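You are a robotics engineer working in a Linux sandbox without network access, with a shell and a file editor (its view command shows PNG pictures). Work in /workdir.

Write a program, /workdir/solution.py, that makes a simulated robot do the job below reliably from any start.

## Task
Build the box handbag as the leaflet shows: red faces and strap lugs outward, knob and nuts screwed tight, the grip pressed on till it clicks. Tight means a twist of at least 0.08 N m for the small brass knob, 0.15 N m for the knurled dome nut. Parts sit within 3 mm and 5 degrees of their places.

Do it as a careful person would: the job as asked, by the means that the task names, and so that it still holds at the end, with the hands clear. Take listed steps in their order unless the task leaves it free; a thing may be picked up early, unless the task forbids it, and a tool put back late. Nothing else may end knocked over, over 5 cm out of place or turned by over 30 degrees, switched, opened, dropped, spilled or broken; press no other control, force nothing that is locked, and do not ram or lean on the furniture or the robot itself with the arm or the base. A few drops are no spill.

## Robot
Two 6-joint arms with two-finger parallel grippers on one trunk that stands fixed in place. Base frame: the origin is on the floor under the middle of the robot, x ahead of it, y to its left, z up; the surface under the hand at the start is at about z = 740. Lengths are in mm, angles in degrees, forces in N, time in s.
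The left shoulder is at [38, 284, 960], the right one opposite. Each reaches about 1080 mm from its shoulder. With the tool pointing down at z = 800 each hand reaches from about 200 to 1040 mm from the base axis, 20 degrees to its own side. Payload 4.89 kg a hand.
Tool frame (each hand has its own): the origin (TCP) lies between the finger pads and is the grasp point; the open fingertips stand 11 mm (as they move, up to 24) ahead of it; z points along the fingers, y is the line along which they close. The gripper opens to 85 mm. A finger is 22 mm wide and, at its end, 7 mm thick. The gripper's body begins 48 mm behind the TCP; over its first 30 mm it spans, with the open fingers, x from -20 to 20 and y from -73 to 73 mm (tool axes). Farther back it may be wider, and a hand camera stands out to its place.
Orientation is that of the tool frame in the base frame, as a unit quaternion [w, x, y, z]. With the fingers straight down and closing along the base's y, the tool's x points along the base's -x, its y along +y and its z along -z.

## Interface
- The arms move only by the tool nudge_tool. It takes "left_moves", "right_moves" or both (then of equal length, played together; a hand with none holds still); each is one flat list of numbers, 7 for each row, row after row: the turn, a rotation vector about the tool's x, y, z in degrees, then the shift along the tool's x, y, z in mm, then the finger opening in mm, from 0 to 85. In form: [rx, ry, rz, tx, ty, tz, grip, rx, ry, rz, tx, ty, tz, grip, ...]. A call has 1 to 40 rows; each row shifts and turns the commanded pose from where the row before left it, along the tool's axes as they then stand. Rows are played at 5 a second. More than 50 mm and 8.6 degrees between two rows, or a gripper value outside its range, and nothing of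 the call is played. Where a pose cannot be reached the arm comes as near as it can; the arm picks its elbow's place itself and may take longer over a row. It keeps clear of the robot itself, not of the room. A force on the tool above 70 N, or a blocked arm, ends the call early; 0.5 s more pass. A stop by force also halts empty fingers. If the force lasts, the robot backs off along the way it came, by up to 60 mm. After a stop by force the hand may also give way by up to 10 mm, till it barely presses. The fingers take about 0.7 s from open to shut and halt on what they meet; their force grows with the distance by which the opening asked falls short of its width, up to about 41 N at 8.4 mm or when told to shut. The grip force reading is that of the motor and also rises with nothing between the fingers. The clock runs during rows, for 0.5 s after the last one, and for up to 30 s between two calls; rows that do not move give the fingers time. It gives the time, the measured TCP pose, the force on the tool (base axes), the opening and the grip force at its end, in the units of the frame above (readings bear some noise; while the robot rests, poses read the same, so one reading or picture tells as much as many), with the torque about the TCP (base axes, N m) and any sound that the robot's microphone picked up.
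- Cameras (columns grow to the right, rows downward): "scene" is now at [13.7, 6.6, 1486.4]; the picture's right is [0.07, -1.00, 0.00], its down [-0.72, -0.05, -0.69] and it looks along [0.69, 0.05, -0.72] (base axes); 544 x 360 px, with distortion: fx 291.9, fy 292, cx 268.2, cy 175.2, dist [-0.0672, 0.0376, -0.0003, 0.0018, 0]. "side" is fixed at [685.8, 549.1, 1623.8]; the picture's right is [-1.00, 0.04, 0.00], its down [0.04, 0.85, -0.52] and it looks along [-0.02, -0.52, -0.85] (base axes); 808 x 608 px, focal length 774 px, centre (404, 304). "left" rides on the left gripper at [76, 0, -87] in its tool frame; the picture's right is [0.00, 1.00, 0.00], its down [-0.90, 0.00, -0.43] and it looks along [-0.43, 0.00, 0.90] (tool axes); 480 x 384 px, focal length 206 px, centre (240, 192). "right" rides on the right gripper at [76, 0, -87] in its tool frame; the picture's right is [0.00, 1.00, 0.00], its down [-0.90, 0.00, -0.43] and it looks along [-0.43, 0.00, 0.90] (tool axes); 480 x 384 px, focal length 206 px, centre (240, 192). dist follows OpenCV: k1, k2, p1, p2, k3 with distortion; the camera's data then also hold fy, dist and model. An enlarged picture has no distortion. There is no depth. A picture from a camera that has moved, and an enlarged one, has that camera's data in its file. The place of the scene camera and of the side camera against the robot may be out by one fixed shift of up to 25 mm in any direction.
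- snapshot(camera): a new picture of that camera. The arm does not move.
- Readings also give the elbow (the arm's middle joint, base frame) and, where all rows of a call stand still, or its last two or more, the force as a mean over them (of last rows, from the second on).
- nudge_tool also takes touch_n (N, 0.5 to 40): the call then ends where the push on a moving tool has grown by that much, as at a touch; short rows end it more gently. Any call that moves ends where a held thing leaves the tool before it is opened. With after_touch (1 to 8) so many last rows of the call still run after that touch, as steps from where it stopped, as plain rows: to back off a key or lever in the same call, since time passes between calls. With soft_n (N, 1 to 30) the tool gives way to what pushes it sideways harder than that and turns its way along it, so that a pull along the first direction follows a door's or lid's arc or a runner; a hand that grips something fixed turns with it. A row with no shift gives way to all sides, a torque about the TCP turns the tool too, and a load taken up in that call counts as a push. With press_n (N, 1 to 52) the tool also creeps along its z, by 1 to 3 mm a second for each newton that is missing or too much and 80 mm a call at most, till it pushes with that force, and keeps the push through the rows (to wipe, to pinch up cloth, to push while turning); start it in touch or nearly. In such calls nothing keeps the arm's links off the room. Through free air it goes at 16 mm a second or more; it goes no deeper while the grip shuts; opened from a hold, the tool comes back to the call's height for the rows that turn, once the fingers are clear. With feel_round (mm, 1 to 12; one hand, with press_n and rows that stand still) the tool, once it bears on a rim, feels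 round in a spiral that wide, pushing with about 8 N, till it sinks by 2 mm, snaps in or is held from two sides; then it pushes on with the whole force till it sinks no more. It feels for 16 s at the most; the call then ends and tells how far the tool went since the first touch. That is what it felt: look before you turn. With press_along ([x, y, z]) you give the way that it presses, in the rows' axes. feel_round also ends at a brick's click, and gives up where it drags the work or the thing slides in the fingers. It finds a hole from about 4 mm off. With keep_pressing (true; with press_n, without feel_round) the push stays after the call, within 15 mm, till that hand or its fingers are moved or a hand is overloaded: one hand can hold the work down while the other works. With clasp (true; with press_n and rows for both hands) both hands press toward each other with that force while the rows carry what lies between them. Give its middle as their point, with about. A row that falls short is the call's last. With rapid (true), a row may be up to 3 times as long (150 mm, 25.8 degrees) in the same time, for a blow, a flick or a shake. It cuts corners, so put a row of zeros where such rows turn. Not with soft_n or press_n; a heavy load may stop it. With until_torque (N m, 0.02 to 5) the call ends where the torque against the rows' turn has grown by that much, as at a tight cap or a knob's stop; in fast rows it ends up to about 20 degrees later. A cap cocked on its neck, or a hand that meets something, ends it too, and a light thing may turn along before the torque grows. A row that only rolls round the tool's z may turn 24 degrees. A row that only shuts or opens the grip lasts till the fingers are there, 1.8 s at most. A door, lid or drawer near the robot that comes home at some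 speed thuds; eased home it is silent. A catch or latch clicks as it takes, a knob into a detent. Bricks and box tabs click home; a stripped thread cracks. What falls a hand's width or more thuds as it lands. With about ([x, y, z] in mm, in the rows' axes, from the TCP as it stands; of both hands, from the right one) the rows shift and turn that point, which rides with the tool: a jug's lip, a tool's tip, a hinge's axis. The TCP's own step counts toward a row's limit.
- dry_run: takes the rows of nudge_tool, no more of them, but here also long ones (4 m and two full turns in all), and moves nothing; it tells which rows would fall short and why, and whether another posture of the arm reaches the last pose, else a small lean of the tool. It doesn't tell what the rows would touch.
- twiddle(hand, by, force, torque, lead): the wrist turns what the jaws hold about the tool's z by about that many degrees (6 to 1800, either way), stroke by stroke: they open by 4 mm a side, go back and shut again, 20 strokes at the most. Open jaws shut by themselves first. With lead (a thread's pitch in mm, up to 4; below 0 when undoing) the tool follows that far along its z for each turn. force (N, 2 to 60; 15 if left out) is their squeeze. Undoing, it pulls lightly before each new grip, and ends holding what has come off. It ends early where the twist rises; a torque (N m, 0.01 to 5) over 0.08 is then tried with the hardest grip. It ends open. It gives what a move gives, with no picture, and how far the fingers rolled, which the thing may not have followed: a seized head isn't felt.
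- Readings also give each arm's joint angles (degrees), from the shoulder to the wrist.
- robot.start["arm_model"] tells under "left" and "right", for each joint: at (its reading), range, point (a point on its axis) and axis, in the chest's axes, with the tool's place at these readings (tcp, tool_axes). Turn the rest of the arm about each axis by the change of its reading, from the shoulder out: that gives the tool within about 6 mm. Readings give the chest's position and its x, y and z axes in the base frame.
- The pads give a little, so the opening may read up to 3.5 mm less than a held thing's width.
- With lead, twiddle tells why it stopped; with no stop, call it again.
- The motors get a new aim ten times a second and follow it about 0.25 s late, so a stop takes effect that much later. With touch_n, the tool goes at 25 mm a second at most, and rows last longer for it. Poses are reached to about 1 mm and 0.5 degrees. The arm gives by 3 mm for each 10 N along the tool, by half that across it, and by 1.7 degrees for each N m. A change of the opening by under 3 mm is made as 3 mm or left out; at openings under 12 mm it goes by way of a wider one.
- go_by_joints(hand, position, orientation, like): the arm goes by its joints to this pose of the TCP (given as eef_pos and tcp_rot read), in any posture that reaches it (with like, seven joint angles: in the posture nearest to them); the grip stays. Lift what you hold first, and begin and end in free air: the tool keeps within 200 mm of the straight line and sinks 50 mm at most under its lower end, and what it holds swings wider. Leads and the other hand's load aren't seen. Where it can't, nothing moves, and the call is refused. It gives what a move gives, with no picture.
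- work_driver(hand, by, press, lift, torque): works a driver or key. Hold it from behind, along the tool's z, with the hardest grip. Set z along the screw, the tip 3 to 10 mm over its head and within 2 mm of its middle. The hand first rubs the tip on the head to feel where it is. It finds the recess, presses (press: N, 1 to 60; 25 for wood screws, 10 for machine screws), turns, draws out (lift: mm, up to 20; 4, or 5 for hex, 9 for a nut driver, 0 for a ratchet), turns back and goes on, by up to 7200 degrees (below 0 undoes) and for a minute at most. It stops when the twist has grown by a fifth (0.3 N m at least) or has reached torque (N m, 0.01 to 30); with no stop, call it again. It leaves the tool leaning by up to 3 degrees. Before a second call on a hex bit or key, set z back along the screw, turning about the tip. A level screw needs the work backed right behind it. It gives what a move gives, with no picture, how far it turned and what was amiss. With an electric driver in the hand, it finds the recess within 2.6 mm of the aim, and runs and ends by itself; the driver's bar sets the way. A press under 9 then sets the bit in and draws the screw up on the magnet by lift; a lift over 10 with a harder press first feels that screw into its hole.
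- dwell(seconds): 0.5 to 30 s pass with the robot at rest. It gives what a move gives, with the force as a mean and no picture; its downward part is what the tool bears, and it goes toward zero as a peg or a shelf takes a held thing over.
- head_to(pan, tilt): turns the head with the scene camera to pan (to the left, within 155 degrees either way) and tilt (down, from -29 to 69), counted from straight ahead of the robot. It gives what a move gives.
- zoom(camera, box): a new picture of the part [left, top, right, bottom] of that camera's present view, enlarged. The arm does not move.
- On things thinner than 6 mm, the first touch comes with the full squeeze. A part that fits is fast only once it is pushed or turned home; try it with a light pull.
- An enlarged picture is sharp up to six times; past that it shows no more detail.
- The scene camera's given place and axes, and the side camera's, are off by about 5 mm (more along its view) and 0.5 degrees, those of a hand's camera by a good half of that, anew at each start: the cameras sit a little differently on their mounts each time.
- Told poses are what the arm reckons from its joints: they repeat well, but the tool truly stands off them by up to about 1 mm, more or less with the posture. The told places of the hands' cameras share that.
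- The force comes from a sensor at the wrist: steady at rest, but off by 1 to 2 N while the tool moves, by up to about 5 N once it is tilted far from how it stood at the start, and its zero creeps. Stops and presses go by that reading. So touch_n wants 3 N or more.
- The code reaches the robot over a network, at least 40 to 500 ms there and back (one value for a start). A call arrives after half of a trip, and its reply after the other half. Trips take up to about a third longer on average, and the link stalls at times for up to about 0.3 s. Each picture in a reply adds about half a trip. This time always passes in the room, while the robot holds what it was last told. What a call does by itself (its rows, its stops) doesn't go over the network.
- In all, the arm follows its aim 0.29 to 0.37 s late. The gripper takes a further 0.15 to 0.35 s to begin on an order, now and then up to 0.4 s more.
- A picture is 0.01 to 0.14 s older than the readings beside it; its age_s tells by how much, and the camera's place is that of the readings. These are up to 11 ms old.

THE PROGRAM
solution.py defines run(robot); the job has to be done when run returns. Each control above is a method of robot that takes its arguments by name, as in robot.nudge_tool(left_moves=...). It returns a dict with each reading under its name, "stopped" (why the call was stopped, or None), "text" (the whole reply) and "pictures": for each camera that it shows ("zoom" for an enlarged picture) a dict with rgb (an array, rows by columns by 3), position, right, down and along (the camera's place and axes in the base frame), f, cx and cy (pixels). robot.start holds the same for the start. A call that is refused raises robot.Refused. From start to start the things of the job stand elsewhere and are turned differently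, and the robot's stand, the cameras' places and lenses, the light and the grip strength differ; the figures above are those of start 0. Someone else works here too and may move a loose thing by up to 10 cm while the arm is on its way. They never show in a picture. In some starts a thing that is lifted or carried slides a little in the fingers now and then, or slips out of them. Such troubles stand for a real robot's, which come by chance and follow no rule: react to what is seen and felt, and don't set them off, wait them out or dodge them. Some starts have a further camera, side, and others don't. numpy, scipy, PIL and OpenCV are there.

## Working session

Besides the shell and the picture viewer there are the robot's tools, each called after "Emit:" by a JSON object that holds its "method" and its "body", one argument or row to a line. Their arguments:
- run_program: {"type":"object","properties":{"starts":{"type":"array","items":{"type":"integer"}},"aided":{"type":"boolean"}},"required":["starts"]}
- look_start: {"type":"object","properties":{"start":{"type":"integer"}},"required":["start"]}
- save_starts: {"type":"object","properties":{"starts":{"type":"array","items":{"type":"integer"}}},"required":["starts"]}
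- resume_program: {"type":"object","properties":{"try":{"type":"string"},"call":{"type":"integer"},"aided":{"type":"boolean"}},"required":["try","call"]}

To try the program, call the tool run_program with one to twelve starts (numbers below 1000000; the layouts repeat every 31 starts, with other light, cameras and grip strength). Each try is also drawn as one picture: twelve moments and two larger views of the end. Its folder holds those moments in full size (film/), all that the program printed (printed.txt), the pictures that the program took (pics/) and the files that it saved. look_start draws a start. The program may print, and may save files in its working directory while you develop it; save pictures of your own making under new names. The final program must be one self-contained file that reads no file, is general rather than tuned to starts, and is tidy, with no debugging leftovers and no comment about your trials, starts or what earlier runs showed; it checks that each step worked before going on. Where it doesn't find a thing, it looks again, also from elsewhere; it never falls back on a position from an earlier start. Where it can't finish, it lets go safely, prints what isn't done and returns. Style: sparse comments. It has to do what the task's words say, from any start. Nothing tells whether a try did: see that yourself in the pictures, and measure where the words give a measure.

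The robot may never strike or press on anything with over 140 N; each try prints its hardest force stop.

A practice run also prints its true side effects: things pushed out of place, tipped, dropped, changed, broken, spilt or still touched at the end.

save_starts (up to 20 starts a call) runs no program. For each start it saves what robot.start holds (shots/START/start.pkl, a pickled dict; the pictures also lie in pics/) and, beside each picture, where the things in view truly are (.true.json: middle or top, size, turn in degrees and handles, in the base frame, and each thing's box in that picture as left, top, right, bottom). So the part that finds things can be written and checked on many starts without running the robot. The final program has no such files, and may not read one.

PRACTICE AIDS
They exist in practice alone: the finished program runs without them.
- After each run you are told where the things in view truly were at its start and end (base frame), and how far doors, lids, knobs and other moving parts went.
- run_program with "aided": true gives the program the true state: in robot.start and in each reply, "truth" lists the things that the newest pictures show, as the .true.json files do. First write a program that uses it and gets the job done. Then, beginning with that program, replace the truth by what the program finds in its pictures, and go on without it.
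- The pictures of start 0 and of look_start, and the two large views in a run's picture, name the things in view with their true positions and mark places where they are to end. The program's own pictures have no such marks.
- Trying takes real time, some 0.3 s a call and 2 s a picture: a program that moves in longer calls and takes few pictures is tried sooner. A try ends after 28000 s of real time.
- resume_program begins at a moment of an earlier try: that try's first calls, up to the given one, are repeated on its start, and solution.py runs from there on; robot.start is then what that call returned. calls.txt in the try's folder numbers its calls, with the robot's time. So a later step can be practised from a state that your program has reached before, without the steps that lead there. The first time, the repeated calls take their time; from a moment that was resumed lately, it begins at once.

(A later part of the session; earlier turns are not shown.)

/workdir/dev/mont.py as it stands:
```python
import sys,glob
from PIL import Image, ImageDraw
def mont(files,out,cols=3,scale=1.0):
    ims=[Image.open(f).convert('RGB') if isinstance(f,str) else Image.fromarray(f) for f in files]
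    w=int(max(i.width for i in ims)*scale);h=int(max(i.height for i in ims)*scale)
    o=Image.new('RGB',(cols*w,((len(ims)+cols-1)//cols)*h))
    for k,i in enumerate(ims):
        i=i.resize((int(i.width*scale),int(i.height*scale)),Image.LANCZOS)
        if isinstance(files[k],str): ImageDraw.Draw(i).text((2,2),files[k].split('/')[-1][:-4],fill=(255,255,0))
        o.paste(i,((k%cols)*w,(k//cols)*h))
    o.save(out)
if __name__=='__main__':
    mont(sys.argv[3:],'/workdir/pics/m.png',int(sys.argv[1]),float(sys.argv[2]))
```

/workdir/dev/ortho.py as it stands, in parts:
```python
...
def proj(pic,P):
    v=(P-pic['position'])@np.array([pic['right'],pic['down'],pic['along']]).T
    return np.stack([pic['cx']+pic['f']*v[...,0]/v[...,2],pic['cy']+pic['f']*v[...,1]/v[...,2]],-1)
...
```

```bash
cd /workdir; d=$(ls -d runs/* | tail -1); cat $d/log.txt | tr -s ' '
```

```text
a [700.6 -76.8 944.3] [-0.2 0.5 0.2] [-0.1 0.1 0. ]
x [700.8 -76.8 944.3] [-0.4 0.1 0.2] [0. 0. 0.]
x [701. -76.8 944.3] [-0.6 0.1 0.2] [0. 0. 0.]
x [701.2 -76.8 944.3] [ 0.4 -0.1 0.4] [0. 0. 0.]
x [701.4 -76.8 944.3] [ 0.2 -0.1 0.4] [0. 0. 0.]
x [701.6 -76.8 944.3] [-0. -0.1 0.4] [0. 0. 0.]
x [701.8 -76.8 944.3] [-0.2 -0.1 0.4] [0. 0. 0.]
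x [702. -76.8 944.3] [-0.4 -0.1 0.4] [0. 0. 0.]
x [702.2 -76.8 944.3] [0.2 0. 0.3] [0. 0. 0.]
x [702.4 -76.8 944.3] [-0.1 0. 0.3] [0. 0. 0.]
x [702.6 -76.8 944.3] [-0.3 0. 0.3] [0. 0. 0.]
x [702.8 -76.8 944.3] [-0.5 0. 0.3] [0. 0. 0.]
x [703. -76.8 944.3] [-0.6 0. 0.3] [0. 0. 0.]
x [703.2 -76.8 944.3] [0.3 0.1 0.3] [0. 0. 0.]
x [703.4 -76.8 944.3] [-0. 0.2 0.3] [0. 0. 0.]
x [703.6 -76.8 944.3] [-0.2 0.2 0.3] [0. 0. 0.]
x [703.8 -76.8 944.3] [-0.4 0.2 0.3] [0. 0. 0.]
x [703.6 -76.8 944.3] [-0.2 0.2 0.3] [0. 0. 0.]
x [703.4 -76.8 944.3] [-0. 0.2 0.3] [0. 0. 0.]
x [703.2 -76.8 944.3] [0.2 0.2 0.3] [0. 0. 0.]
x [703. -76.8 944.3] [0.4 0.2 0.3] [0. 0. 0.]
x [702.8 -76.8 944.3] [0.6 0.2 0.3] [0. 0. 0.]
x [702.6 -76.8 944.3] [-0.4 0. 0.3] [0. 0. 0.]
x [702.4 -76.8 944.3] [-0.2 0. 0.3] [0. 0. 0.]
x [702.2 -76.8 944.3] [-0. 0. 0.3] [0. 0. 0.]
y [702.2 -76.6 944.3] [-0. -0.2 0.3] [0. 0. 0.]
y [702.2 -76.4 944.3] [-0. -0.4 0.3] [0. 0. 0.]
y [702.2 -76.2 944.3] [-0. -0.6 0.3] [0. 0. 0.]
y [702.2 -76. 944.3] [-0. -0.8 0.3] [0. 0. 0.]
y [702.2 -75.8 944.3] [0.1 0.1 0.1] [0. 0. 0.]
y [702.2 -75.6 944.3] [ 0.1 -0.1 0.1] [0. 0. 0.]
y [702.2 -75.4 944.3] [ 0.1 -0.3 0.1] [0. 0. 0.]
y [702.2 -75.2 944.3] [ 0.1 -0.5 0.1] [0. 0. 0.]
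y [702.2 -75. 944.3] [ 0.1 -0.7 0.1] [0. 0. 0.]
y [702.2 -74.8 944.3] [-0.2 0.3 0.4] [0. 0. 0.]
y [702.2 -74.6 944.3] [-0.1 -0. 0.4] [0. 0. 0.]
y [702.2 -74.4 944.3] [-0.1 -0.2 0.4] [0. 0. 0.]
z [702.2 -74.4 944. ] [-0.1 -0.2 0.7] [0. 0. 0.]
z [702.2 -74.4 943.7] [-0.1 -0.2 1. ] [0. 0. 0.]
z [702.2 -74.4 943.4] [-0. -0.3 0.2] [0. 0. 0.]
z [702.2 -74.4 943.1] [-0. -0.3 0.5] [0. 0. 0.]
z [702.2 -74.4 942.8] [-0.1 -0.3 0.8] [0. 0. 0.]
z [702.2 -74.4 942.5] [ 0.1 -0.5 0.2] [0. 0. 0.]
Z [702.2 -74.4 939.5] [-0.1 -0.4 -0.1] [0. 0. 0.]
Z [702.2 -74.4 936.5] [-0.1 -0.3 0.2] [0. 0. 0.]
Z [702.2 -74.4 933.5] [-0. -0.3 0.3] [0. 0. 0.]
Z [702.2 -74.4 930.5] [-0. -0.2 0.4] [0. 0. 0.]
Z [702.2 -74.4 927.5] [-0. -0.4 -0. ] [0. 0. 0.]
Z [702.2 -74.4 924.5] [ 0.1 -0.4 0.1] [0. 0. 0.]
T [702.2 -74.4 927.5] [-0.2 -0.3 0.1] [0. 0. 0.]
T [702.2 -74.4 930.5] [-0. -0.2 0.3] [0. 0. 0.]
T [702.2 -74.4 933.5] [ 0.1 -0.3 0.4] [0. 0. 0.]
T [702.2 -74.4 936.5] [ 0.1 -0.3 0.3] [0. 0. 0.]
T [702.2 -74.4 939.5] [-0.3 -0.5 0.3] [0. 0. 0.]
T [702.2 -74.4 942.5] [-0.3 -0.4 0.3] [0. 0. 0.]
xs [702.4 -74.4 942.5] [-0.5 -0.4 0.3] [0. 0. 0.]
xs [702.6 -74.4 942.5] [-0.6 -0.4 0.3] [0. 0. 0.]
xs [702.8 -74.4 942.5] [ 0.4 -0.4 0.4] [0. 0. 0.]
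xs [703. -74.4 942.5] [ 0.1 -0.4 0.4] [0. 0. 0.]
xs [703.2 -74.4 942.5] [-0.1 -0.4 0.4] [0. 0. 0.]
xs [703.4 -74.4 942.5] [-0.3 -0.4 0.4] [0. 0. 0.]
xsoft [703.6 -74.4 942.5] [-0.5 -0.4 0.4] [0. 0. 0.]
xsoft [703.8 -74.4 942.5] [ 0.4 -0.4 0.4] [0. 0. 0.]
xsoft [704. -74.4 942.5] [ 0.1 -0.3 0.4] [0. 0. 0.]
xsoft [704.2 -74.4 942.5] [-0.1 -0.4 0.4] [0. 0. 0.]
xsoft [704.4 -74.4 942.5] [-0.3 -0.3 0.4] [0. 0. 0.]
xsoft [704.6 -74.4 942.5] [-0.5 -0.3 0.4] [0. 0. 0.]
u [704.6 -74.4 952.5] [ 0.1 -0.2 0.3] [0. 0. 0.]
d [704.6 -74.4 942.5] [ 0.1 -0.2 -0.2] [0. 0. 0.]
u [704.6 -74.4 952.5] [-0.1 -0.3 0.5] [ 0. -0.1 0. ]
d [704.6 -74.4 942.5] [ 0.1 -0. 0.1] [0. 0. 0.]
u [704.6 -74.4 952.5] [-0.2 -0.3 0.2] [ 0. -0.1 0. ]
d [704.6 -74.4 942.5] [-0. -0.2 0.1] [0. 0. 0.]
```

```bash
mkdir -p /workdir/dev/src; cd /workdir/dev; cat > src/10_geometry.py <<'E'
"""Builds the box handbag: finds each part by fitting its shape to pictures, then sets it in by sight and touch."""
import itertools
from functools import lru_cache

import cv2
import numpy as np
from scipy.spatial import ConvexHull
from scipy.spatial.transform import Rotation

X, Y, Z = np.eye(3)


# ---------------------------------------------------------------- geometry

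def unit(v):
    return v / np.linalg.norm(v, axis=-1, keepdims=True)


def frame(at=(0, 0, 0), turn=(0, 0, 0)):
    """Rigid transform from a place and a rotation vector in degrees."""
    T = np.eye(4)
    T[:3, :3] = Rotation.from_rotvec(np.array(turn, float), degrees=True).as_matrix()
    T[:3, 3] = at
    return T


def inv(T):
    U = np.eye(4)
    U[:3, :3] = T[:3, :3].T
    U[:3, 3] = -T[:3, :3].T @ T[:3, 3]
    return U


def apply(T, points):
    return np.asarray(points, float) @ T[:3, :3].T + T[:3, 3]


def turn_of(T):
    return Rotation.from_matrix(T[:3, :3]).as_rotvec(degrees=True)


def gap(A, B):
    """Distance and angle between two poses."""
    return np.linalg.norm(A[:3, 3] - B[:3, 3]), np.linalg.norm(turn_of(inv(A) @ B))


def angle(a, b):
    return np.degrees(np.arccos(np.clip(unit(a) @ unit(b), -1, 1)))


def outline(length, width, radius=0.0, x=0.0, y=0.0):
    """Rectangle with rounded corners."""
    arc = np.linspace(0, np.pi / 2, 5 if radius else 1)
    corners = [(1, 1), (-1, 1), (-1, -1), (1, -1)]
    return np.array([(x + a * (length / 2 - radius) + radius * np.cos(t + k * np.pi / 2),
                      y + b * (width / 2 - radius) + radius * np.sin(t + k * np.pi / 2))
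                     for k, (a, b) in enumerate(corners) for t in arc])


def circle(radius, x=0.0, y=0.0, n=24):
    t = np.arange(n) * 2 * np.pi / n
    return np.c_[x + radius * np.cos(t), y + radius * np.sin(t)]


def stack(*layers):
    """Points of outlines, each given with its height."""
    return np.vstack([np.c_[shape, np.full(len(shape), z)] for shape, z in layers])


def prism(shape, z0, z1):
    return stack((shape, z0), (shape, z1))


def box(xs, ys, zs):
    return np.array(list(itertools.product(xs, ys, zs)), float)


def lathe(profile, x=0.0, y=0.0):
    return stack(*[(circle(r, x, y), z) for r, z in profile])


def tube(a, b, radius):
    a, b = np.array(a, float), np.array(b, float)
    ring = circle(radius, n=16) @ np.array([Y, np.cross(unit(b - a), Y)])
    return np.vstack([a + ring, b + ring])


class Solid:
    """Convex piece of one colour. Its edges count as outline, and where sharp also as creases."""

    def __init__(self, points, colour, creases=True, seen=True):
        hull = ConvexHull(points)
        self.points, self.colour = points[hull.vertices], colour
        _, first, face = np.unique(hull.equations.round(4) + 0.0, axis=0, return_index=True, return_inverse=True)
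        self.planes = hull.equations[first]
        self.triangles, self.normals = points[hull.simplices], hull.equations[:, :3]
        self.edges = []
        for i, neighbours in enumerate(hull.neighbors if seen else []):
            for k, j in enumerate(neighbours):
                if i < j and face[i] != face[j]:
                    a, b = points[np.delete(hull.simplices[i], k)]
                    m, n = self.normals[i], self.normals[j]
                    self.edges.append((a, b, m, n, creases and m @ n < 0.75))

    def depth(self, points):
        """Roughly the distance of points from the solid; below zero inside it."""
        return (points @ self.planes[:, :3].T + self.planes[:, 3]).max(axis=1)

    def hides(self, eye, points, grow):
        start = self.planes[:, :3] @ eye + self.planes[:, 3] - grow
        slope = (points - eye) @ self.planes[:, :3].T
        t = -start / np.where(np.abs(slope) < 1e-9, 1e-9, slope)
        enter = np.where(slope < 0, t, 0).max(axis=1, initial=0)
        leave = np.where(slope >= 0, t, 1).min(axis=1, initial=1)
        return enter < leave


class Shape:
    """Solids and marks (closed lines on a face: holes, windows), sampled along their edges and over their faces."""

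    def __init__(self, solids, marks=(), holes=(), step=1.5):
        self.solids = solids
        self.corners = np.vstack([s.points for s in solids])
        low, high = self.corners.min(axis=0), self.corners.max(axis=0)
        self.middle, self.size = (low + high) / 2, high - low
        self.radius = np.linalg.norm(self.corners - self.middle, axis=1).max()
        edges = [edge + (i,) for i, s in enumerate(solids) for edge in s.edges]
        for line, normal in marks:
            edges += [(a, b, normal, normal, True, -1) for a, b in zip(line, np.roll(line, 1, axis=0))]
        rows = [np.zeros((0, 15))]
        for a, b, m, n, sharp, owner in edges:
            length = np.linalg.norm(b - a)
            count = max(1, round(length / step))
            t = (np.arange(count)[:, None] + 0.5) / count
            rest = np.r_[(b - a) / length, m, n, sharp, length / count, owner]
            rows.append(np.c_[a + t * (b - a), np.tile(rest, (count, 1))])
        rows = np.vstack(rows)
        rows = rows[self._exposed(rows[:, :3], np.where(rows[:, 14] < 0, np.nan, rows[:, 14]))]
        self.edge, self.tangent, self.left, self.right = np.split(rows[:, :12], 4, axis=1)
        self.sharp, self.length = rows[:, 12] > 0, rows[:, 13]
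        self._sample_faces(holes)

    def _exposed(self, points, owner):
        free = np.ones(len(points), bool)
        for i, solid in enumerate(self.solids):
            free &= (owner == i) | np.isnan(owner) | (solid.depth(points) > 0.1)
        return free

    def _sample_faces(self, holes, count=900):
        random = np.random.default_rng(0)
        triangles = np.vstack([s.triangles for s in self.solids])
        owner = np.concatenate([[i] * len(s.triangles) for i, s in enumerate(self.solids)])
        area = np.linalg.norm(np.cross(triangles[:, 1] - triangles[:, 0], triangles[:, 2] - triangles[:, 0]), axis=1)
        pick = random.choice(len(area), count, p=area / area.sum())
        points = np.einsum('nk,nkd->nd', random.dirichlet([1, 1, 1], count), triangles[pick])
        keep = self._exposed(points, owner[pick])
        for hole in holes:
            keep &= Solid(hole, None, seen=False).depth(points) > 0.5
        self.face, self.normal = points[keep], np.vstack([s.normals for s in self.solids])[pick][keep]
        self.colour = np.array([self.solids[i].colour for i in owner[pick][keep]])


class Body:
    """A shape at a pose."""

    def __init__(self, kind, pose, shape=None):
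        self.kind, self.pose = kind, pose
        self.shape = shape or shape_of(kind)

    @property
    def middle(self):
        return apply(self.pose, self.shape.middle)

    def hides(self, eye, points, grow):
        back = inv(self.pose)
        eye, points = apply(back, eye), apply(back, points)
        ray = points - eye
        along = np.clip(ray @ (self.shape.middle - eye) / (ray * ray).sum(axis=1), 0, 1)
        near = np.linalg.norm(eye + along[:, None] * ray - self.shape.middle, axis=1) < self.shape.radius + grow + 1
        hidden = np.zeros(len(points), bool)
        if near.any():
            hidden[near] = np.any([s.hides(eye, points[near], grow) for s in self.shape.solids], axis=0)
        return hidden

    def distance(self, points):
        """Roughly the least distance from any of the points to the body."""
        points = apply(inv(self.pose), points)
        outside = (np.abs(points - self.shape.middle) - self.shape.size / 2).max(axis=1)
        if outside.min() > 15:
            return outside.min()
        return min(s.depth(points[outside <= 15]).min() for s in self.shape.solids)


E
cat > src/30_vision.py <<'E'
# ---------------------------------------------------------------- pictures

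class View:
    """An enlarged picture. `fix` is the correction of its camera's told pose; `hands` are the grippers in it."""

    def __init__(self, picture, camera, fix=np.eye(4), hands=()):
        self.camera, self.fix, self.hands = camera, fix, list(hands)
        self.told = camera_pose(picture)
        self.f, self.centre = picture['f'], np.array([picture['cx'], picture['cy']]) - 0.5
        self.rgb = picture['rgb']
        self.size = np.array(self.rgb.shape[1::-1])
        self.tone = cv2.GaussianBlur(np.sqrt(self.rgb.astype(np.float32) + 4) * 16, (0, 0), 0.8)
        self.classes = None

    @property
    def pose(self):
        return self.told @ self.fix

    @property
    def eye(self):
        return self.pose[:3, 3]

    def project(self, points):
        """Pixels and pixels per mm."""
        local = apply(inv(self.pose), points)
        scale = self.f / np.maximum(local[..., 2], 1e-3)
        return local[..., :2] * scale[..., None] + self.centre, scale

    def inside(self, pixels, margin=0):
        return ((pixels >= margin) & (pixels <= self.size - 1 - margin)).all(axis=-1)

    def ground(self, pixels, z):
        rays = np.c_[(np.atleast_2d(pixels) - self.centre) / self.f, np.ones(np.size(pixels) // 2)] @ self.pose[:3, :3].T
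        return self.eye + rays * ((z - self.eye[2]) / rays[:, 2:])

    def unhidden(self, body, points, others):
        """Which points on a body's surface show in the picture."""
        free = self.inside(self.project(points)[0], 3)
        for other, grow in [(body, -0.15)] + [(b, -0.15) for b in others if b is not body] + [(b, 0.6) for b in self.hands]:
            if free.any():
                free[free] = ~other.hides(self.eye, points[free], grow)
        return free

    def edges(self, body, others):
        """Indices of the body's edge samples that show."""
        shape = body.shape
        sight = unit(apply(inv(body.pose), self.eye) - shape.edge)
        a, b = (sight * shape.left).sum(axis=1), (sight * shape.right).sum(axis=1)
        shown = ((a > 0) != (b > 0)) | (shape.sharp & (np.minimum(a, b) > 0.1))
        index = np.flatnonzero(shown & (np.abs((sight * shape.tangent).sum(axis=1)) < 0.97))
        return index[self.unhidden(body, apply(body.pose, shape.edge[index]), others)]

    def match(self, body, index, reach):
        """For edge samples: their direction across in the picture, and how far (mm) the likeliest edge lies that way."""
        points = apply(body.pose, body.shape.edge[index])
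        pixels, scale = self.project(points)
        along = unit(self.project(points + 0.1 * body.shape.tangent[index] @ body.pose[:3, :3].T)[0] - pixels)
        across = along[:, ::-1] * [1, -1]
        span = max(reach * scale.mean(), 1.2)
        stride = max(1.0, span / 8)
        steps = np.arange(-np.ceil(2 * span / stride) - 2, np.ceil(2 * span / stride) + 3) * stride
        line = pixels[:, None] + steps[:, None] * across[:, None]
        profile = sum(cv2.remap(self.tone, (line + k * along[:, None]).astype(np.float32), None, cv2.INTER_LINEAR,
                                borderMode=cv2.BORDER_REPLICATE) for k in (-2, 0, 2)) / 3
        slope = np.linalg.norm(profile[:, 2:] - profile[:, :-2], axis=2)
        before, peak, after = slope[:, :-2], slope[:, 1:-1], slope[:, 2:]
        where = steps[2:-2] + stride * 0.5 * (after - before) / np.maximum(2 * peak - before - after, 1e-3)
        strength = np.where((peak >= before) & (peak > after), peak ** 2 / (peak ** 2 + 12.0 ** 2), 0)
        best = (strength * peak ** 0.3 * np.exp(-0.5 * (where / span) ** 2)).argmax(axis=1)
        rows = np.arange(len(index))
        strength = strength[rows, best]
        return points, across, np.where(strength > 0, where[rows, best], 0) / scale, strength, span / scale


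def camera_pose(picture):
    T = frame(picture['position'])
    T[:3, :3] = Rotation.from_matrix(np.array([picture['right'], picture['down'], picture['along']]).T).as_matrix()
    return T


def twist_rows(push, points, T):
    """How shifts (mm) and turns (degrees) of frame T, in its own axes, move points along the directions `push`."""
    return np.c_[push @ T[:3, :3], np.radians(np.cross(points - T[:3, 3], push)) @ T[:3, :3]]


FREE = (30, 30, 30, 20, 20, 20)


def fit(bodies, views, others=(), reaches=(4, 2.5, 1.5, 1, 0.6, 0.4), spread=FREE, axes=None, cameras=None):
    """Moves bodies till their edges lie on those in the views; returns the share of edges that agree.

    `spread` is how far each body may be off (mm, degrees) in the frame `axes`, else about its own middle.
    `cameras` names the cameras whose mounts are fitted too, each with its spread."""
    cameras = cameras or {}
    scene = list(others) + [b for b in bodies if b not in others]
    spreads = list(np.broadcast_to(spread, (len(bodies), 6))) + list(cameras.values())
    prior = 1 / np.concatenate(spreads) ** 2
    moved = np.zeros(len(prior))
    agree = total = 0.0
    for reach in reaches:
        shown = [(i, view, view.edges(body, scene)) for i, body in enumerate(bodies) for view in views]
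        for _ in range(2):
            H, g = np.diag(prior), -prior * moved
            agree = total = 0.0
            pivots = [axes if axes is not None else b.pose @ frame(b.shape.middle) for b in bodies]
            for i, view, index in shown:
                if len(index) < 3:
                    continue
                points, across, off, strength, span = view.match(bodies[i], index, reach)
                local = apply(inv(view.pose), points)
                push = np.c_[across, -(across * local[:, :2]).sum(axis=1) / local[:, 2]] @ view.pose[:3, :3].T
                J = np.zeros((len(index), len(prior)))
                J[:, 6 * i:6 * i + 6] = twist_rows(push, points, pivots[i])
                if view.camera in cameras:
                    k = 6 * (len(bodies) + list(cameras).index(view.camera))
                    J[:, k:k + 6] = -twist_rows(push, points, view.pose)
                length = bodies[i].shape.length[index]
                weight = 0.25 * length * strength / (span ** 2 * 0.35 + off ** 2)
                H, g = H + J.T @ (J * weight[:, None]), g + J.T @ (weight * off)
                agree += (length * np.minimum(1, 2 * strength) * np.exp(-0.5 * (off / span) ** 2)).sum()
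                total += length.sum()
            step = np.linalg.solve(H, g)
            moved += step
            step = step.reshape(-1, 6)
            for body, pivot, s in zip(bodies, pivots, step):
                body.pose = pivot @ frame(s[:3], s[3:]) @ inv(pivot) @ body.pose
            for camera, s in zip(cameras, step[len(bodies):]):
                for view in views:
                    if view.camera == camera:
                        view.fix = view.fix @ frame(s[:3], s[3:])
    return agree / (total + 10)


E
cat > src/20_shapes.py <<'E'
# ---------------------------------------------------------------- the kit
# Parts have their origin in the middle of their underside, x along the bag, as they sit in it.

MAT, PINE, WALNUT, RED, BRASS, BLACK, WHITE, CREAM = range(8)
TABLE_Z, BOARD_Z = 740.0, 749.0
ROD_X = 88.0
D = dict(mat_l=770, mat_w=310, mat_y=50, rim_l=780, rim_w=320, base0=4, base1=12, step_l=155, step_w=52, step1=18, rod_r=3, rod1=130,
         rail_l=137, rail_y0=30, rail_y1=42, rail_z=14, stop_x0=99, stop_x1=111, stop_w=38, stop_z=14,
         rack_x=250, rack_y=-20, peg_x=50, peg_l=20, peg0=3, peg1=11, peg_z=16, stick_x0=-195, stick_x1=-305, stick_y=-65, stick_l=70, stick_w=8,
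         end_in=5.6, end_rib=10, end_out=10, hole=3.5, skin_w=44, skin_h=68, win_l=132, win_w=30, top0=5, top1=10, plug_l=130, plug_w=28,
         stud_r=2, lug_a=9, lug_b=30, slot0=16, slot1=25, slot_w=14, lug_hole=3.8, foot0=42, leg=50, bar=57, bar_r=4, bend=12,
         nut_r=10, nut_z=10, nut_t=5, knob_r=8.5, knob_z=11, knob_t=5.5, col_r=8.6, col_h=3.5, grip_in=4.2, grip_z=10)


def bore(radius, z0, z1, x=0.0):
    return [(stack((circle(radius, x, n=16), z1)), Z), (stack((circle(radius, x, n=16), z0)), -Z)]


def board_shape():
    d = D
    solids = [Solid(prism(outline(d['rim_l'], d['rim_w'], y=d['mat_y']), -9, 0), MAT, creases=False)]
    for s in (-1, 1):
        solids += [Solid(box((-d['rail_l'] / 2, d['rail_l'] / 2), (s * d['rail_y0'], s * d['rail_y1']), (0, d['rail_z'])), PINE),
                   Solid(box((s * d['stop_x0'], s * d['stop_x1']), (-d['stop_w'] / 2, d['stop_w'] / 2), (0, d['stop_z'])), PINE)]
    for x, y, s in itertools.product((-d['peg_x'], d['peg_x']), (-50, 0, 50), (-1, 1)):
        x, y = x + d['rack_x'], y + d['rack_y']
        solids.append(Solid(box((x - d['peg_l'] / 2, x + d['peg_l'] / 2), (y + s * d['peg0'], y + s * d['peg1']), (0, d['peg_z'])), PINE))
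    solids += [Solid(prism(outline(d['stick_w'], d['stick_l'], 0, x, d['stick_y']), 0, 8), PINE) for x in (d['stick_x0'], d['stick_x1'])]
    return Shape(solids, [(stack((outline(d['mat_l'], d['mat_w'], y=d['mat_y']), 0)), Z)], step=4)


def base_shape():
    d = D
    rod = [(d['rod_r'], d['base1']), (d['rod_r'], d['rod1'] - 1), (d['rod_r'] - 1, d['rod1'])]
    return Shape([Solid(prism(outline(196, 58, 2), d['base0'], d['base1']), WALNUT, creases=False),
                  Solid(prism(outline(d['step_l'], d['step_w']), d['base1'], d['step1']), WALNUT)]
                 + [Solid(lathe(rod, x), BRASS, creases=False) for x in (-ROD_X, ROD_X)], step=2)


def end_shape():
    d = D
    solids = [Solid(prism(outline(d['end_in'] + d['end_out'], 58, 2, (d['end_out'] - d['end_in']) / 2), 0, 82), WALNUT),
              Solid(box((d['end_out'], d['end_out'] + 0.4), (-d['skin_w'] / 2, d['skin_w'] / 2), (41 - d['skin_h'] / 2, 41 + d['skin_h'] / 2)), RED)]
    for width, y in ((5.5, -26.25), (16, -10.5), (16, 10.5), (5.5, 26.25)):
        rib = outline(d['end_rib'] - d['end_in'], width, 0, -(d['end_rib'] + d['end_in']) / 2, y)
        tip = outline(d['end_rib'] - d['end_in'] - 1.6, width - 1.6, 0, -(d['end_rib'] + d['end_in']) / 2, y)
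        solids.append(Solid(stack((rib, 0), (rib, 80), (tip, 82)), WALNUT))
    return Shape(solids, bore(d['hole'], 0, 82))


def panel_shape(height, front):
    return Shape([Solid(box((-82, 82), (-2, 2), (0, height)), front)], step=2)


def rim_shape():
    d = D
    window = outline(d['win_l'], d['win_w'])
    marks = [(stack((window, 8)), Z), (stack((window, 0)), -Z)] + bore(d['hole'], 0, 8, -ROD_X) + bore(d['hole'], 0, 8, ROD_X)
    return Shape([Solid(prism(outline(196, 58, 2), 0, 8), WALNUT)], marks, [prism(window, -1, 9)], step=2)


def top_shape():
    d = D
    edge, face = outline(144, 46, 2), outline(142, 44, 1)
    return Shape([Solid(stack((face, d['top0']), (edge, d['top0'] + 1), (edge, d['top1'] - 1), (face, d['top1'])), RED, creases=False),
                  Solid(prism(outline(d['plug_l'], d['plug_w']), 0, d['top0']), CREAM, seen=False),
                  Solid(lathe([(d['stud_r'], d['top1']), (d['stud_r'], 17.3), (d['stud_r'] - 0.7, 18)]), BRASS, creases=False)])


def lug_shape():
    d = D
    slot = outline(d['slot1'] - d['slot0'], d['slot_w'], 0, (d['slot1'] + d['slot0']) / 2)
    return Shape([Solid(prism(outline(d['lug_a'] + d['lug_b'], 22, 4, (d['lug_b'] - d['lug_a']) / 2), 0, 4), WHITE)],
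                 [(stack((slot, 4)), Z), (stack((slot, 0)), -Z)] + bore(d['lug_hole'], 0, 4),
                 [prism(slot, -1, 5), prism(circle(3.5), -1, 5)], step=1)


def handle_shape():
    d = D
    solids, marks = [Solid(tube((d['bend'] - d['leg'], 0, d['bar']), (d['leg'] - d['bend'], 0, d['bar']), d['bar_r']), BRASS, creases=False)], []
    for s in (-1, 1):
        path = [(d['leg'], 4)] + [(d['leg'] - d['bend'] * (1 - np.cos(t)), d['bar'] - d['bend'] * (1 - np.sin(t))) for t in np.linspace(0, np.pi / 2, 4)]
        solids += [Solid(tube((s * a[0], 0, a[1]), (s * b[0], 0, b[1]), d['bar_r']), BRASS, creases=False) for a, b in zip(path, path[1:])]
        solids.append(Solid(prism(outline(98 - d['foot0'], 20, 5, s * (98 + d['foot0']) / 2), 0, 4), BRASS))
        marks += bore(d['hole'] + 0.2, 0, 4, s * ROD_X)
    return Shape(solids, marks)


def grip_shape():
    d = D
    back = stack((outline(56, 18, 2), d['grip_z']), (outline(56, 18, 2), 14), (outline(55, 17, 1.5), 15.4), (outline(52, 14, 0.5), 16))
    lips = [stack((outline(56, 2.5, 0, 0, s * (9 + d['grip_in']) / 2), 0), (outline(56, 9 - d['grip_in'], 0, 0, s * (9 + d['grip_in']) / 2), 0.8),
                  (outline(56, 9 - d['grip_in'], 0, 0, s * (9 + d['grip_in']) / 2), d['grip_z'])) for s in (-1, 1)]
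    return Shape([Solid(p, BLACK, creases=False) for p in [back] + lips], step=1)


def nut_shape():
    d = D
    dome = [(d['nut_t'] + (d['nut_r'] - d['nut_t']) * np.cos(t), d['nut_z'] + (19 - d['nut_z']) * np.sin(t)) for t in np.linspace(0, np.pi / 2, 6)]
    return Shape([Solid(lathe([(d['nut_r'], 0)] + dome), BRASS, creases=False)], bore(3.5, 0, 19)[1:], step=1)


def knob_shape():
    d = D
    return Shape([Solid(lathe([(d['knob_r'], 0), (d['knob_r'], d['knob_z']), (d['knob_t'], 16)]), BRASS)], bore(2.5, 0, 16)[1:], step=1)


def collar_shape():
    d = D
    r = d['col_r']
    return Shape([Solid(lathe([(r - 0.8, 0), (r, 0.8), (r, 9.2), (r - 0.8, 10)]), BLACK, creases=False)], bore(d['col_h'], 1, 9), step=1)


@lru_cache(None)
def shape_of(kind):
    panels = {'divider': (68, CREAM), 'badge panel': (76, RED), 'pocket panel': (76, RED)}
    if kind in panels:
        return panel_shape(*panels[kind])
    return {'board': board_shape, 'base': base_shape, 'end': end_shape, 'rim': rim_shape, 'top': top_shape, 'lug': lug_shape,
            'handle': handle_shape, 'grip': grip_shape, 'nut': nut_shape, 'knob': knob_shape, 'collar': collar_shape}[kind]()


def fingertip(opening):
    """How far the fingertips stand ahead of the TCP."""
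    return np.sqrt(60 ** 2 - (opening / 2 - 5) ** 2) - 35.6


@lru_cache(None)
def gripper_shape(opening):
    half, tip = opening / 2, fingertip(opening)
    pieces = [box((-20, 20), (-38, 38), (-80, -48)), prism(circle(39, n=12), -230, -72),
              box((35, 97), (-16, 16), (-125, -92)), box((-62, -35), (-16, 16), (-125, -80))]
    for s in (-1, 1):
        pieces += [np.vstack([box((-11, 11), (s * half, s * (half + 7.5)), (tip,)),
                              box((-11, 11), (s * half, s * (half + 14)), (tip - 38,))]),
                   np.vstack([box((-14, 14), (s * (half + 1), s * (half + 18)), (tip - 36,)),
                              box((-20, 20), (s * (half + 1), s * (half + 32)), (tip - 46,)),
                              box((-20, 20), (s * 8, s * min(half + 54, 74)), (-80, -92))])]
    return Shape([Solid(p, BLACK, seen=False) for p in pieces])


def gripper(pose, opening):
    return Body('gripper', pose, gripper_shape(int(round(opening))))


E
cat > off.py <<'E'
import sys,glob,pickle,json,os
sys.path.insert(0,'/workdir/dev')
from mont import mont
for f in sorted(glob.glob('/workdir/dev/src/*.py')):
    exec(compile(open(f).read(),f,'exec'))
def draw(view,bodies,scale=1.0,others=()):
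    im=cv2.resize(view.rgb,None,fx=scale,fy=scale,interpolation=cv2.INTER_CUBIC)
    for b in bodies:
        i=view.edges(b,list(bodies)+list(others))
        if len(i)==0: continue
        p=(view.project(apply(b.pose,b.shape.edge[i]))[0]+.5)*scale-.5
        for u in p: cv2.circle(im,(int(round(u[0])),int(round(u[1]))),1 if scale>=1.5 else 0,(0,255,0),-1)
    return im
def tool(p):
    T=frame(p['tcp'][0]);T[:3,:3]=p['tcp'][1];return T
E
cat > cal0.py <<'E'
exec(open('/workdir/dev/off.py').read())
A=pickle.load(open('/workdir/runs/003_start0/shots.pkl','rb'))+pickle.load(open('/workdir/runs/004_start0/shots.pkl','rb'))
V=[View(p,p['hand'],hands=[gripper(tool(p),85)]) for p in A]
def B(k,x,y,z,yaw,t=(0,0,0)): return Body(k,frame((x,y,z),(0,0,yaw))@frame(turn=t))
def scene0():
    return [B('board',775,0,749,90),B('base',775,0,749,90),B('end',653,189,749,109),B('end',666,330,749,149),B('badge panel',745,250,749,90),B('divider',795,250,749,90),B('pocket panel',846,250,749,90),
  B('rim',865,-308,753,84,(-11,0,0)),B('top',725,-228,749,89),B('lug',650,70.5,757,90),B('lug',650,-70.5,757,-90),B('collar',904,82,740,0),B('collar',548,-168,740,0),B('handle',675,-260,749,90),
  B('knob',598,-83,749,0),B('grip',653,5,749,47),B('nut',699,253,749,0),B('nut',594,142,749,0)]
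S=scene0()
if __name__=='__main__':
    import time;t=time.time()
    sure=[b for b in S if b.kind in('end','lug','knob','nut','grip','handle','top','divider')]
    print(fit(sure,V,S,reaches=(6,5,4,3,2,1.5,1,.6,.4),spread=(.5,.5,.2,.2,.2,1),cameras={'left':(5,5,5,.5,.5,.5),'right':(5,5,5,.5,.5,.5)}),time.time()-t)
    for h in('left','right'):
        f=[v.fix for v in V if v.camera==h][0];print(h,f[:3,3].round(2),turn_of(f).round(2))
    pickle.dump([v.fix for v in V],open('/workdir/dev/fix0.pkl','wb'))
    mont([draw(V[i],S,1.0) for i in (0,1,7,8,13,19,22,23,25,29,33,35)],'/workdir/pics/m.png',4)
E
python3 cal0.py
```

```text
0.7958397100493338 4.793866157531738
left [ 1.67 -3.88  2.58] [-0.15  0.23  0.03]
right [-1.23 -3.11 -3.32] [0.09 0.06 0.03]
```

View /workdir/pics/m.png

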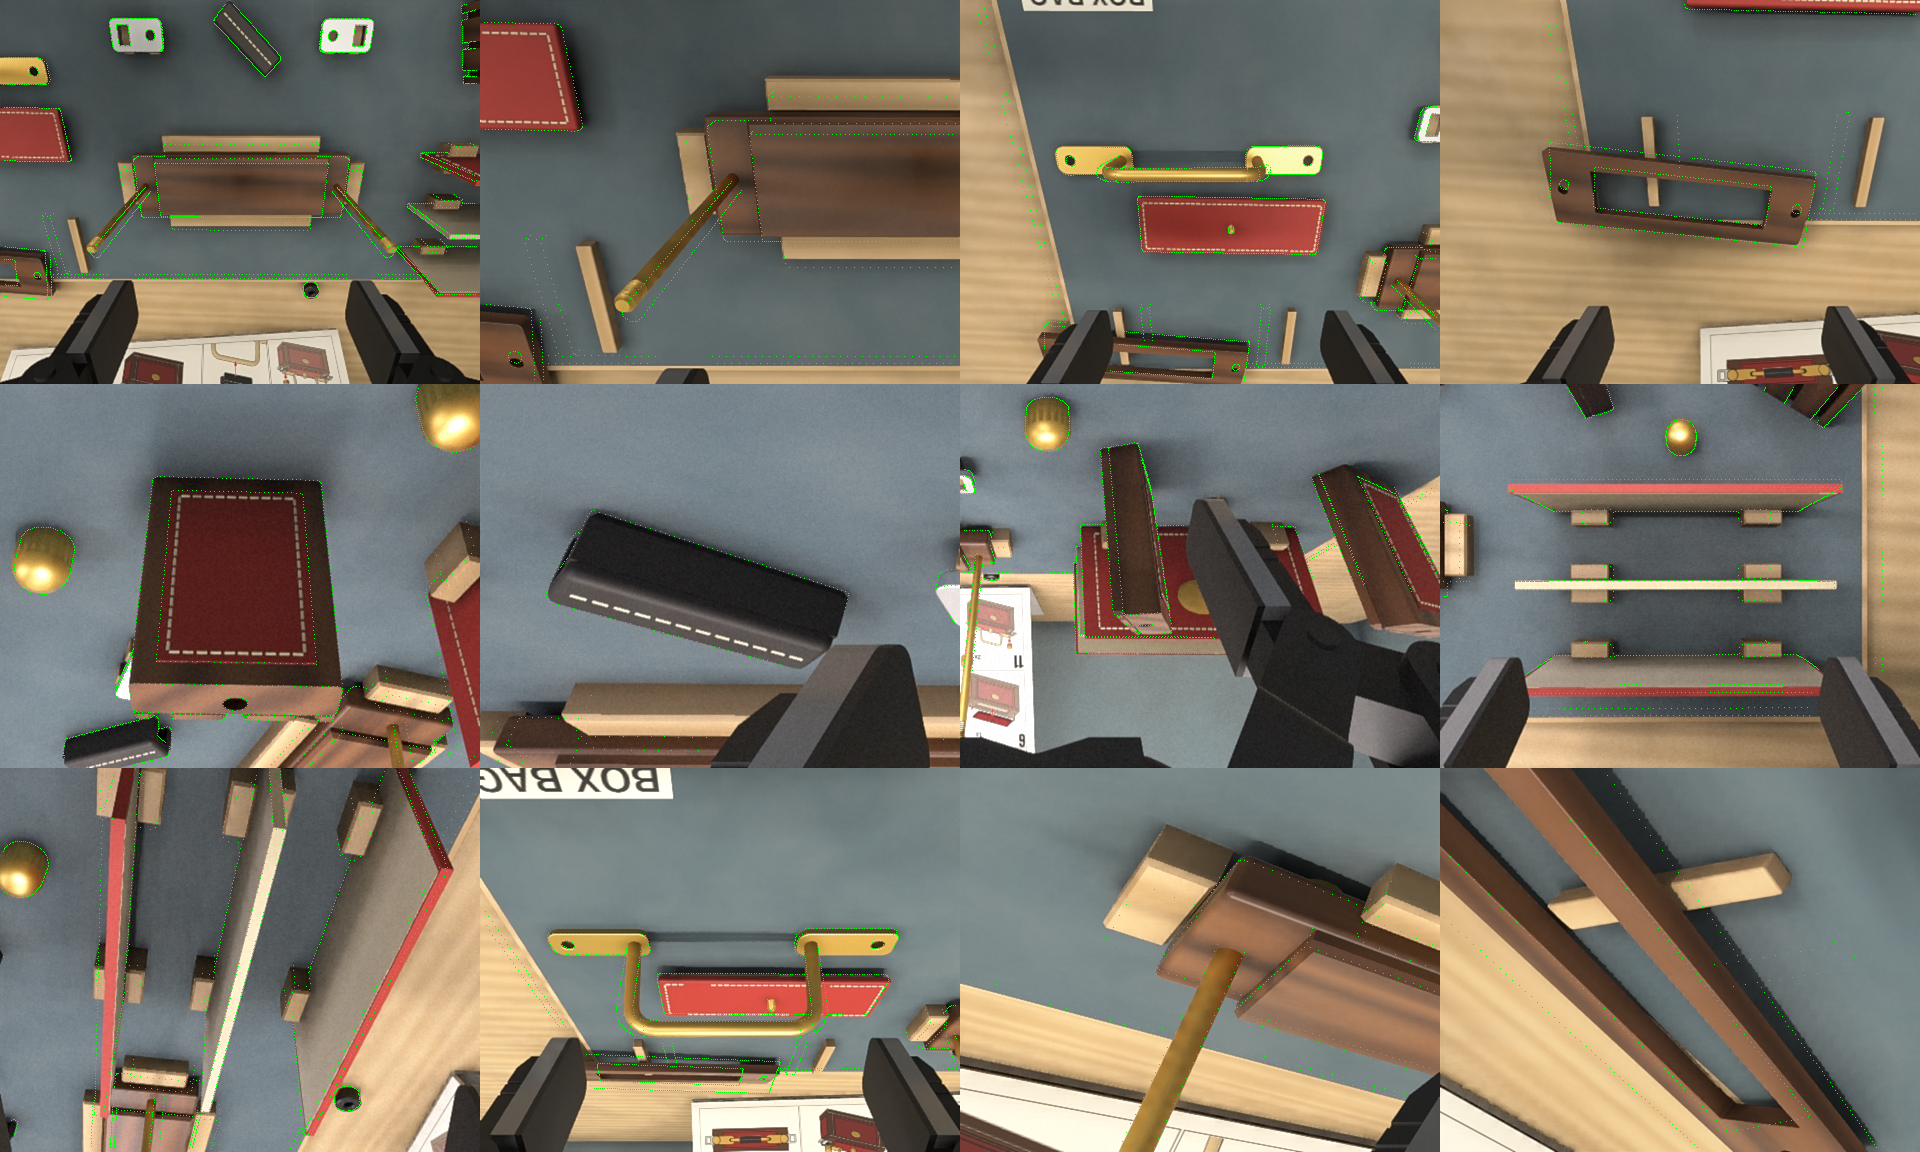

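```bash
cd /workdir/dev; cat > cal1.py <<'E'
__name__='x'
exec(open('/workdir/dev/cal0.py').read())
for v,f in zip(V,pickle.load(open('/workdir/dev/fix0.pkl','rb'))): v.fix=f
D.update(mat_y=45,stick_x0=-180,stick_x1=-320,stick_y=-70,rack_y=-25,mat_w=320,rim_w=330,mat_l=760,rim_l=770)
shape_of.cache_clear()
S=scene0()
for b in S[:2]: b.pose[0,3]=770
own=dict(board='mat_l mat_w mat_y rim_l rim_w rail_l rail_y0 rail_y1 rail_z stop_x0 stop_x1 stop_w stop_z rack_y peg_x peg_l peg0 peg1 peg_z stick_x0 stick_x1 stick_y stick_l stick_w',
 base='base0 base1 step_l step_w step1 rod_r rod1',end='end_in end_rib end_out hole skin_w skin_h',rim='win_l win_w',top='top0 top1 stud_r',lug='lug_a lug_b slot0 slot1 slot_w lug_hole',
 handle='foot0 leg bar bar_r bend',nut='nut_r nut_z nut_t',knob='knob_r knob_z knob_t',collar='col_r col_h',grip='grip_in grip_z')
def score(kind,reach,VV):
    shape_of.cache_clear();sh=shape_of(kind);a=t=0
    for b in S:
        if b.kind==kind:
            b.shape=sh
            for v in VV:
                i=v.edges(b,[])
                if len(i)<3: continue
                _,_,off,st,span=v.match(b,i,reach);L=sh.length[i]
                a+=(L*st*np.exp(-.5*(off/span*1.5)**2)).sum();t+=L.sum()
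    return a/t
for rnd,(d,reach) in enumerate([(2,2),(1,1.2),(.4,.6),(.15,.35),(.08,.3)]):
    for b in S:
        if b.kind in('rim','collar','badge panel','pocket panel'): fit([b],V,S)
    if rnd>0: print('fit',fit(S[1:] if rnd<2 else S,V,S,reaches=(1.5,1,.6,.4),spread=(.5,.5,.2,.2,.2,1),cameras={'left':(5,5,5,.5,.5,.5),'right':(5,5,5,.5,.5,.5)}))
    for kind,ps in own.items():
        if rnd==0 and kind not in('board','base','handle','rim'): continue
        VV=[v for v in V if any(len(v.edges(b,[]))>10 for b in S if b.kind==kind)]
        if kind=='board': VV=[v for v in VV if v.f<900]
        for p in ps.split():
            v0=D[p];best=(score(kind,reach,VV),v0)
            for sg in(-1,1):
                for k in range(1,6):
                    D[p]=v0+sg*k*d*(2 if p in('mat_l','mat_w','rim_l','rim_w','stick_l','rail_l') else 1)
                    try: s=score(kind,reach,VV)
                    except Exception: break
                    if s>best[0]: best=(s,D[p])
                    elif k>(2 if rnd==0 else 0): break
            D[p]=round(best[1],2)
        print(kind,round(score(kind,reach,VV),2),end='; ',flush=True)
    print()
print(D)
for b in S: print(b.kind,b.pose[:3,3].round(2),turn_of(b.pose).round(1))
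for h in('left','right'):
    f=[v.fix for v in V if v.camera==h][0];print(h,f[:3,3].round(2),turn_of(f).round(2))
pickle.dump(([v.fix for v in V],[(b.kind,b.pose) for b in S],D),open('/workdir/dev/fix1.pkl','wb'))
mont([draw(V[i],S,1.2) for i in (0,1,8,23,25,33)],'/workdir/pics/m.png',3)
E
time python3 cal1.py
```

```text
board 0.69; base 0.74; rim 0.48; handle 0.81; 
fit 0.7398073487963409
board 0.66; base 0.68; end 0.77; rim 0.22; top 0.73; lug 0.79; handle 0.76; nut 0.59; knob 0.64; collar 0.83; grip 0.79; 
numpy/linalg/_linalg.py:2828: RuntimeWarning: overflow encountered in multiply
  s = (x.conj() * x).real
/workdir/dev/src/10_geometry.py:30: RuntimeWarning: overflow encountered in matmul
  U[:3, 3] = -T[:3, :3].T @ T[:3, 3]
/workdir/dev/src/30_vision.py:126: RuntimeWarning: overflow encountered in matmul
  body.pose = pivot @ frame(s[:3], s[3:]) @ inv(pivot) @ body.pose
/workdir/dev/src/30_vision.py:126: RuntimeWarning: invalid value encountered in matmul
  body.pose = pivot @ frame(s[:3], s[3:]) @ inv(pivot) @ body.pose
/workdir/dev/src/30_vision.py:105: RuntimeWarning: invalid value encountered in matmul
  pivots = [axes if axes is not None else b.pose @ frame(b.shape.middle) for b in bodies]
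/workdir/dev/src/10_geometry.py:16: RuntimeWarning: invalid value encountered in divide
  return v / np.linalg.norm(v, axis=-1, keepdims=True)
Traceback (most recent call last):
  File "/workdir/dev/cal1.py", line 24, in <module>
    if b.kind in('rim','collar','badge panel','pocket panel'): fit([b],V,S)
                                                               ~~~^^^^^^^^^
  File "/workdir/dev/src/30_vision.py", line 109, in fit
    points, across, off, strength, span = view.match(bodies[i], index, reach)
                                          ~~~~~~~~~~^^^^^^^^^^^^^^^^^^^^^^^^^
  File "/workdir/dev/src/30_vision.py", line 61, in match
    steps = np.arange(-np.ceil(2 * span / stride) - 2, np.ceil(2 * span / stride) + 3) * stride
            ~~~~~~~~~^^^^^^^^^^^^^^^^^^^^^^^^^^^^^^^^^^^^^^^^^^^^^^^^^^^^^^^^^^^^^^^^^
ValueError: arange: cannot compute length

real	0m41.869s
user	0m46.503s
sys	0m0.229s
```

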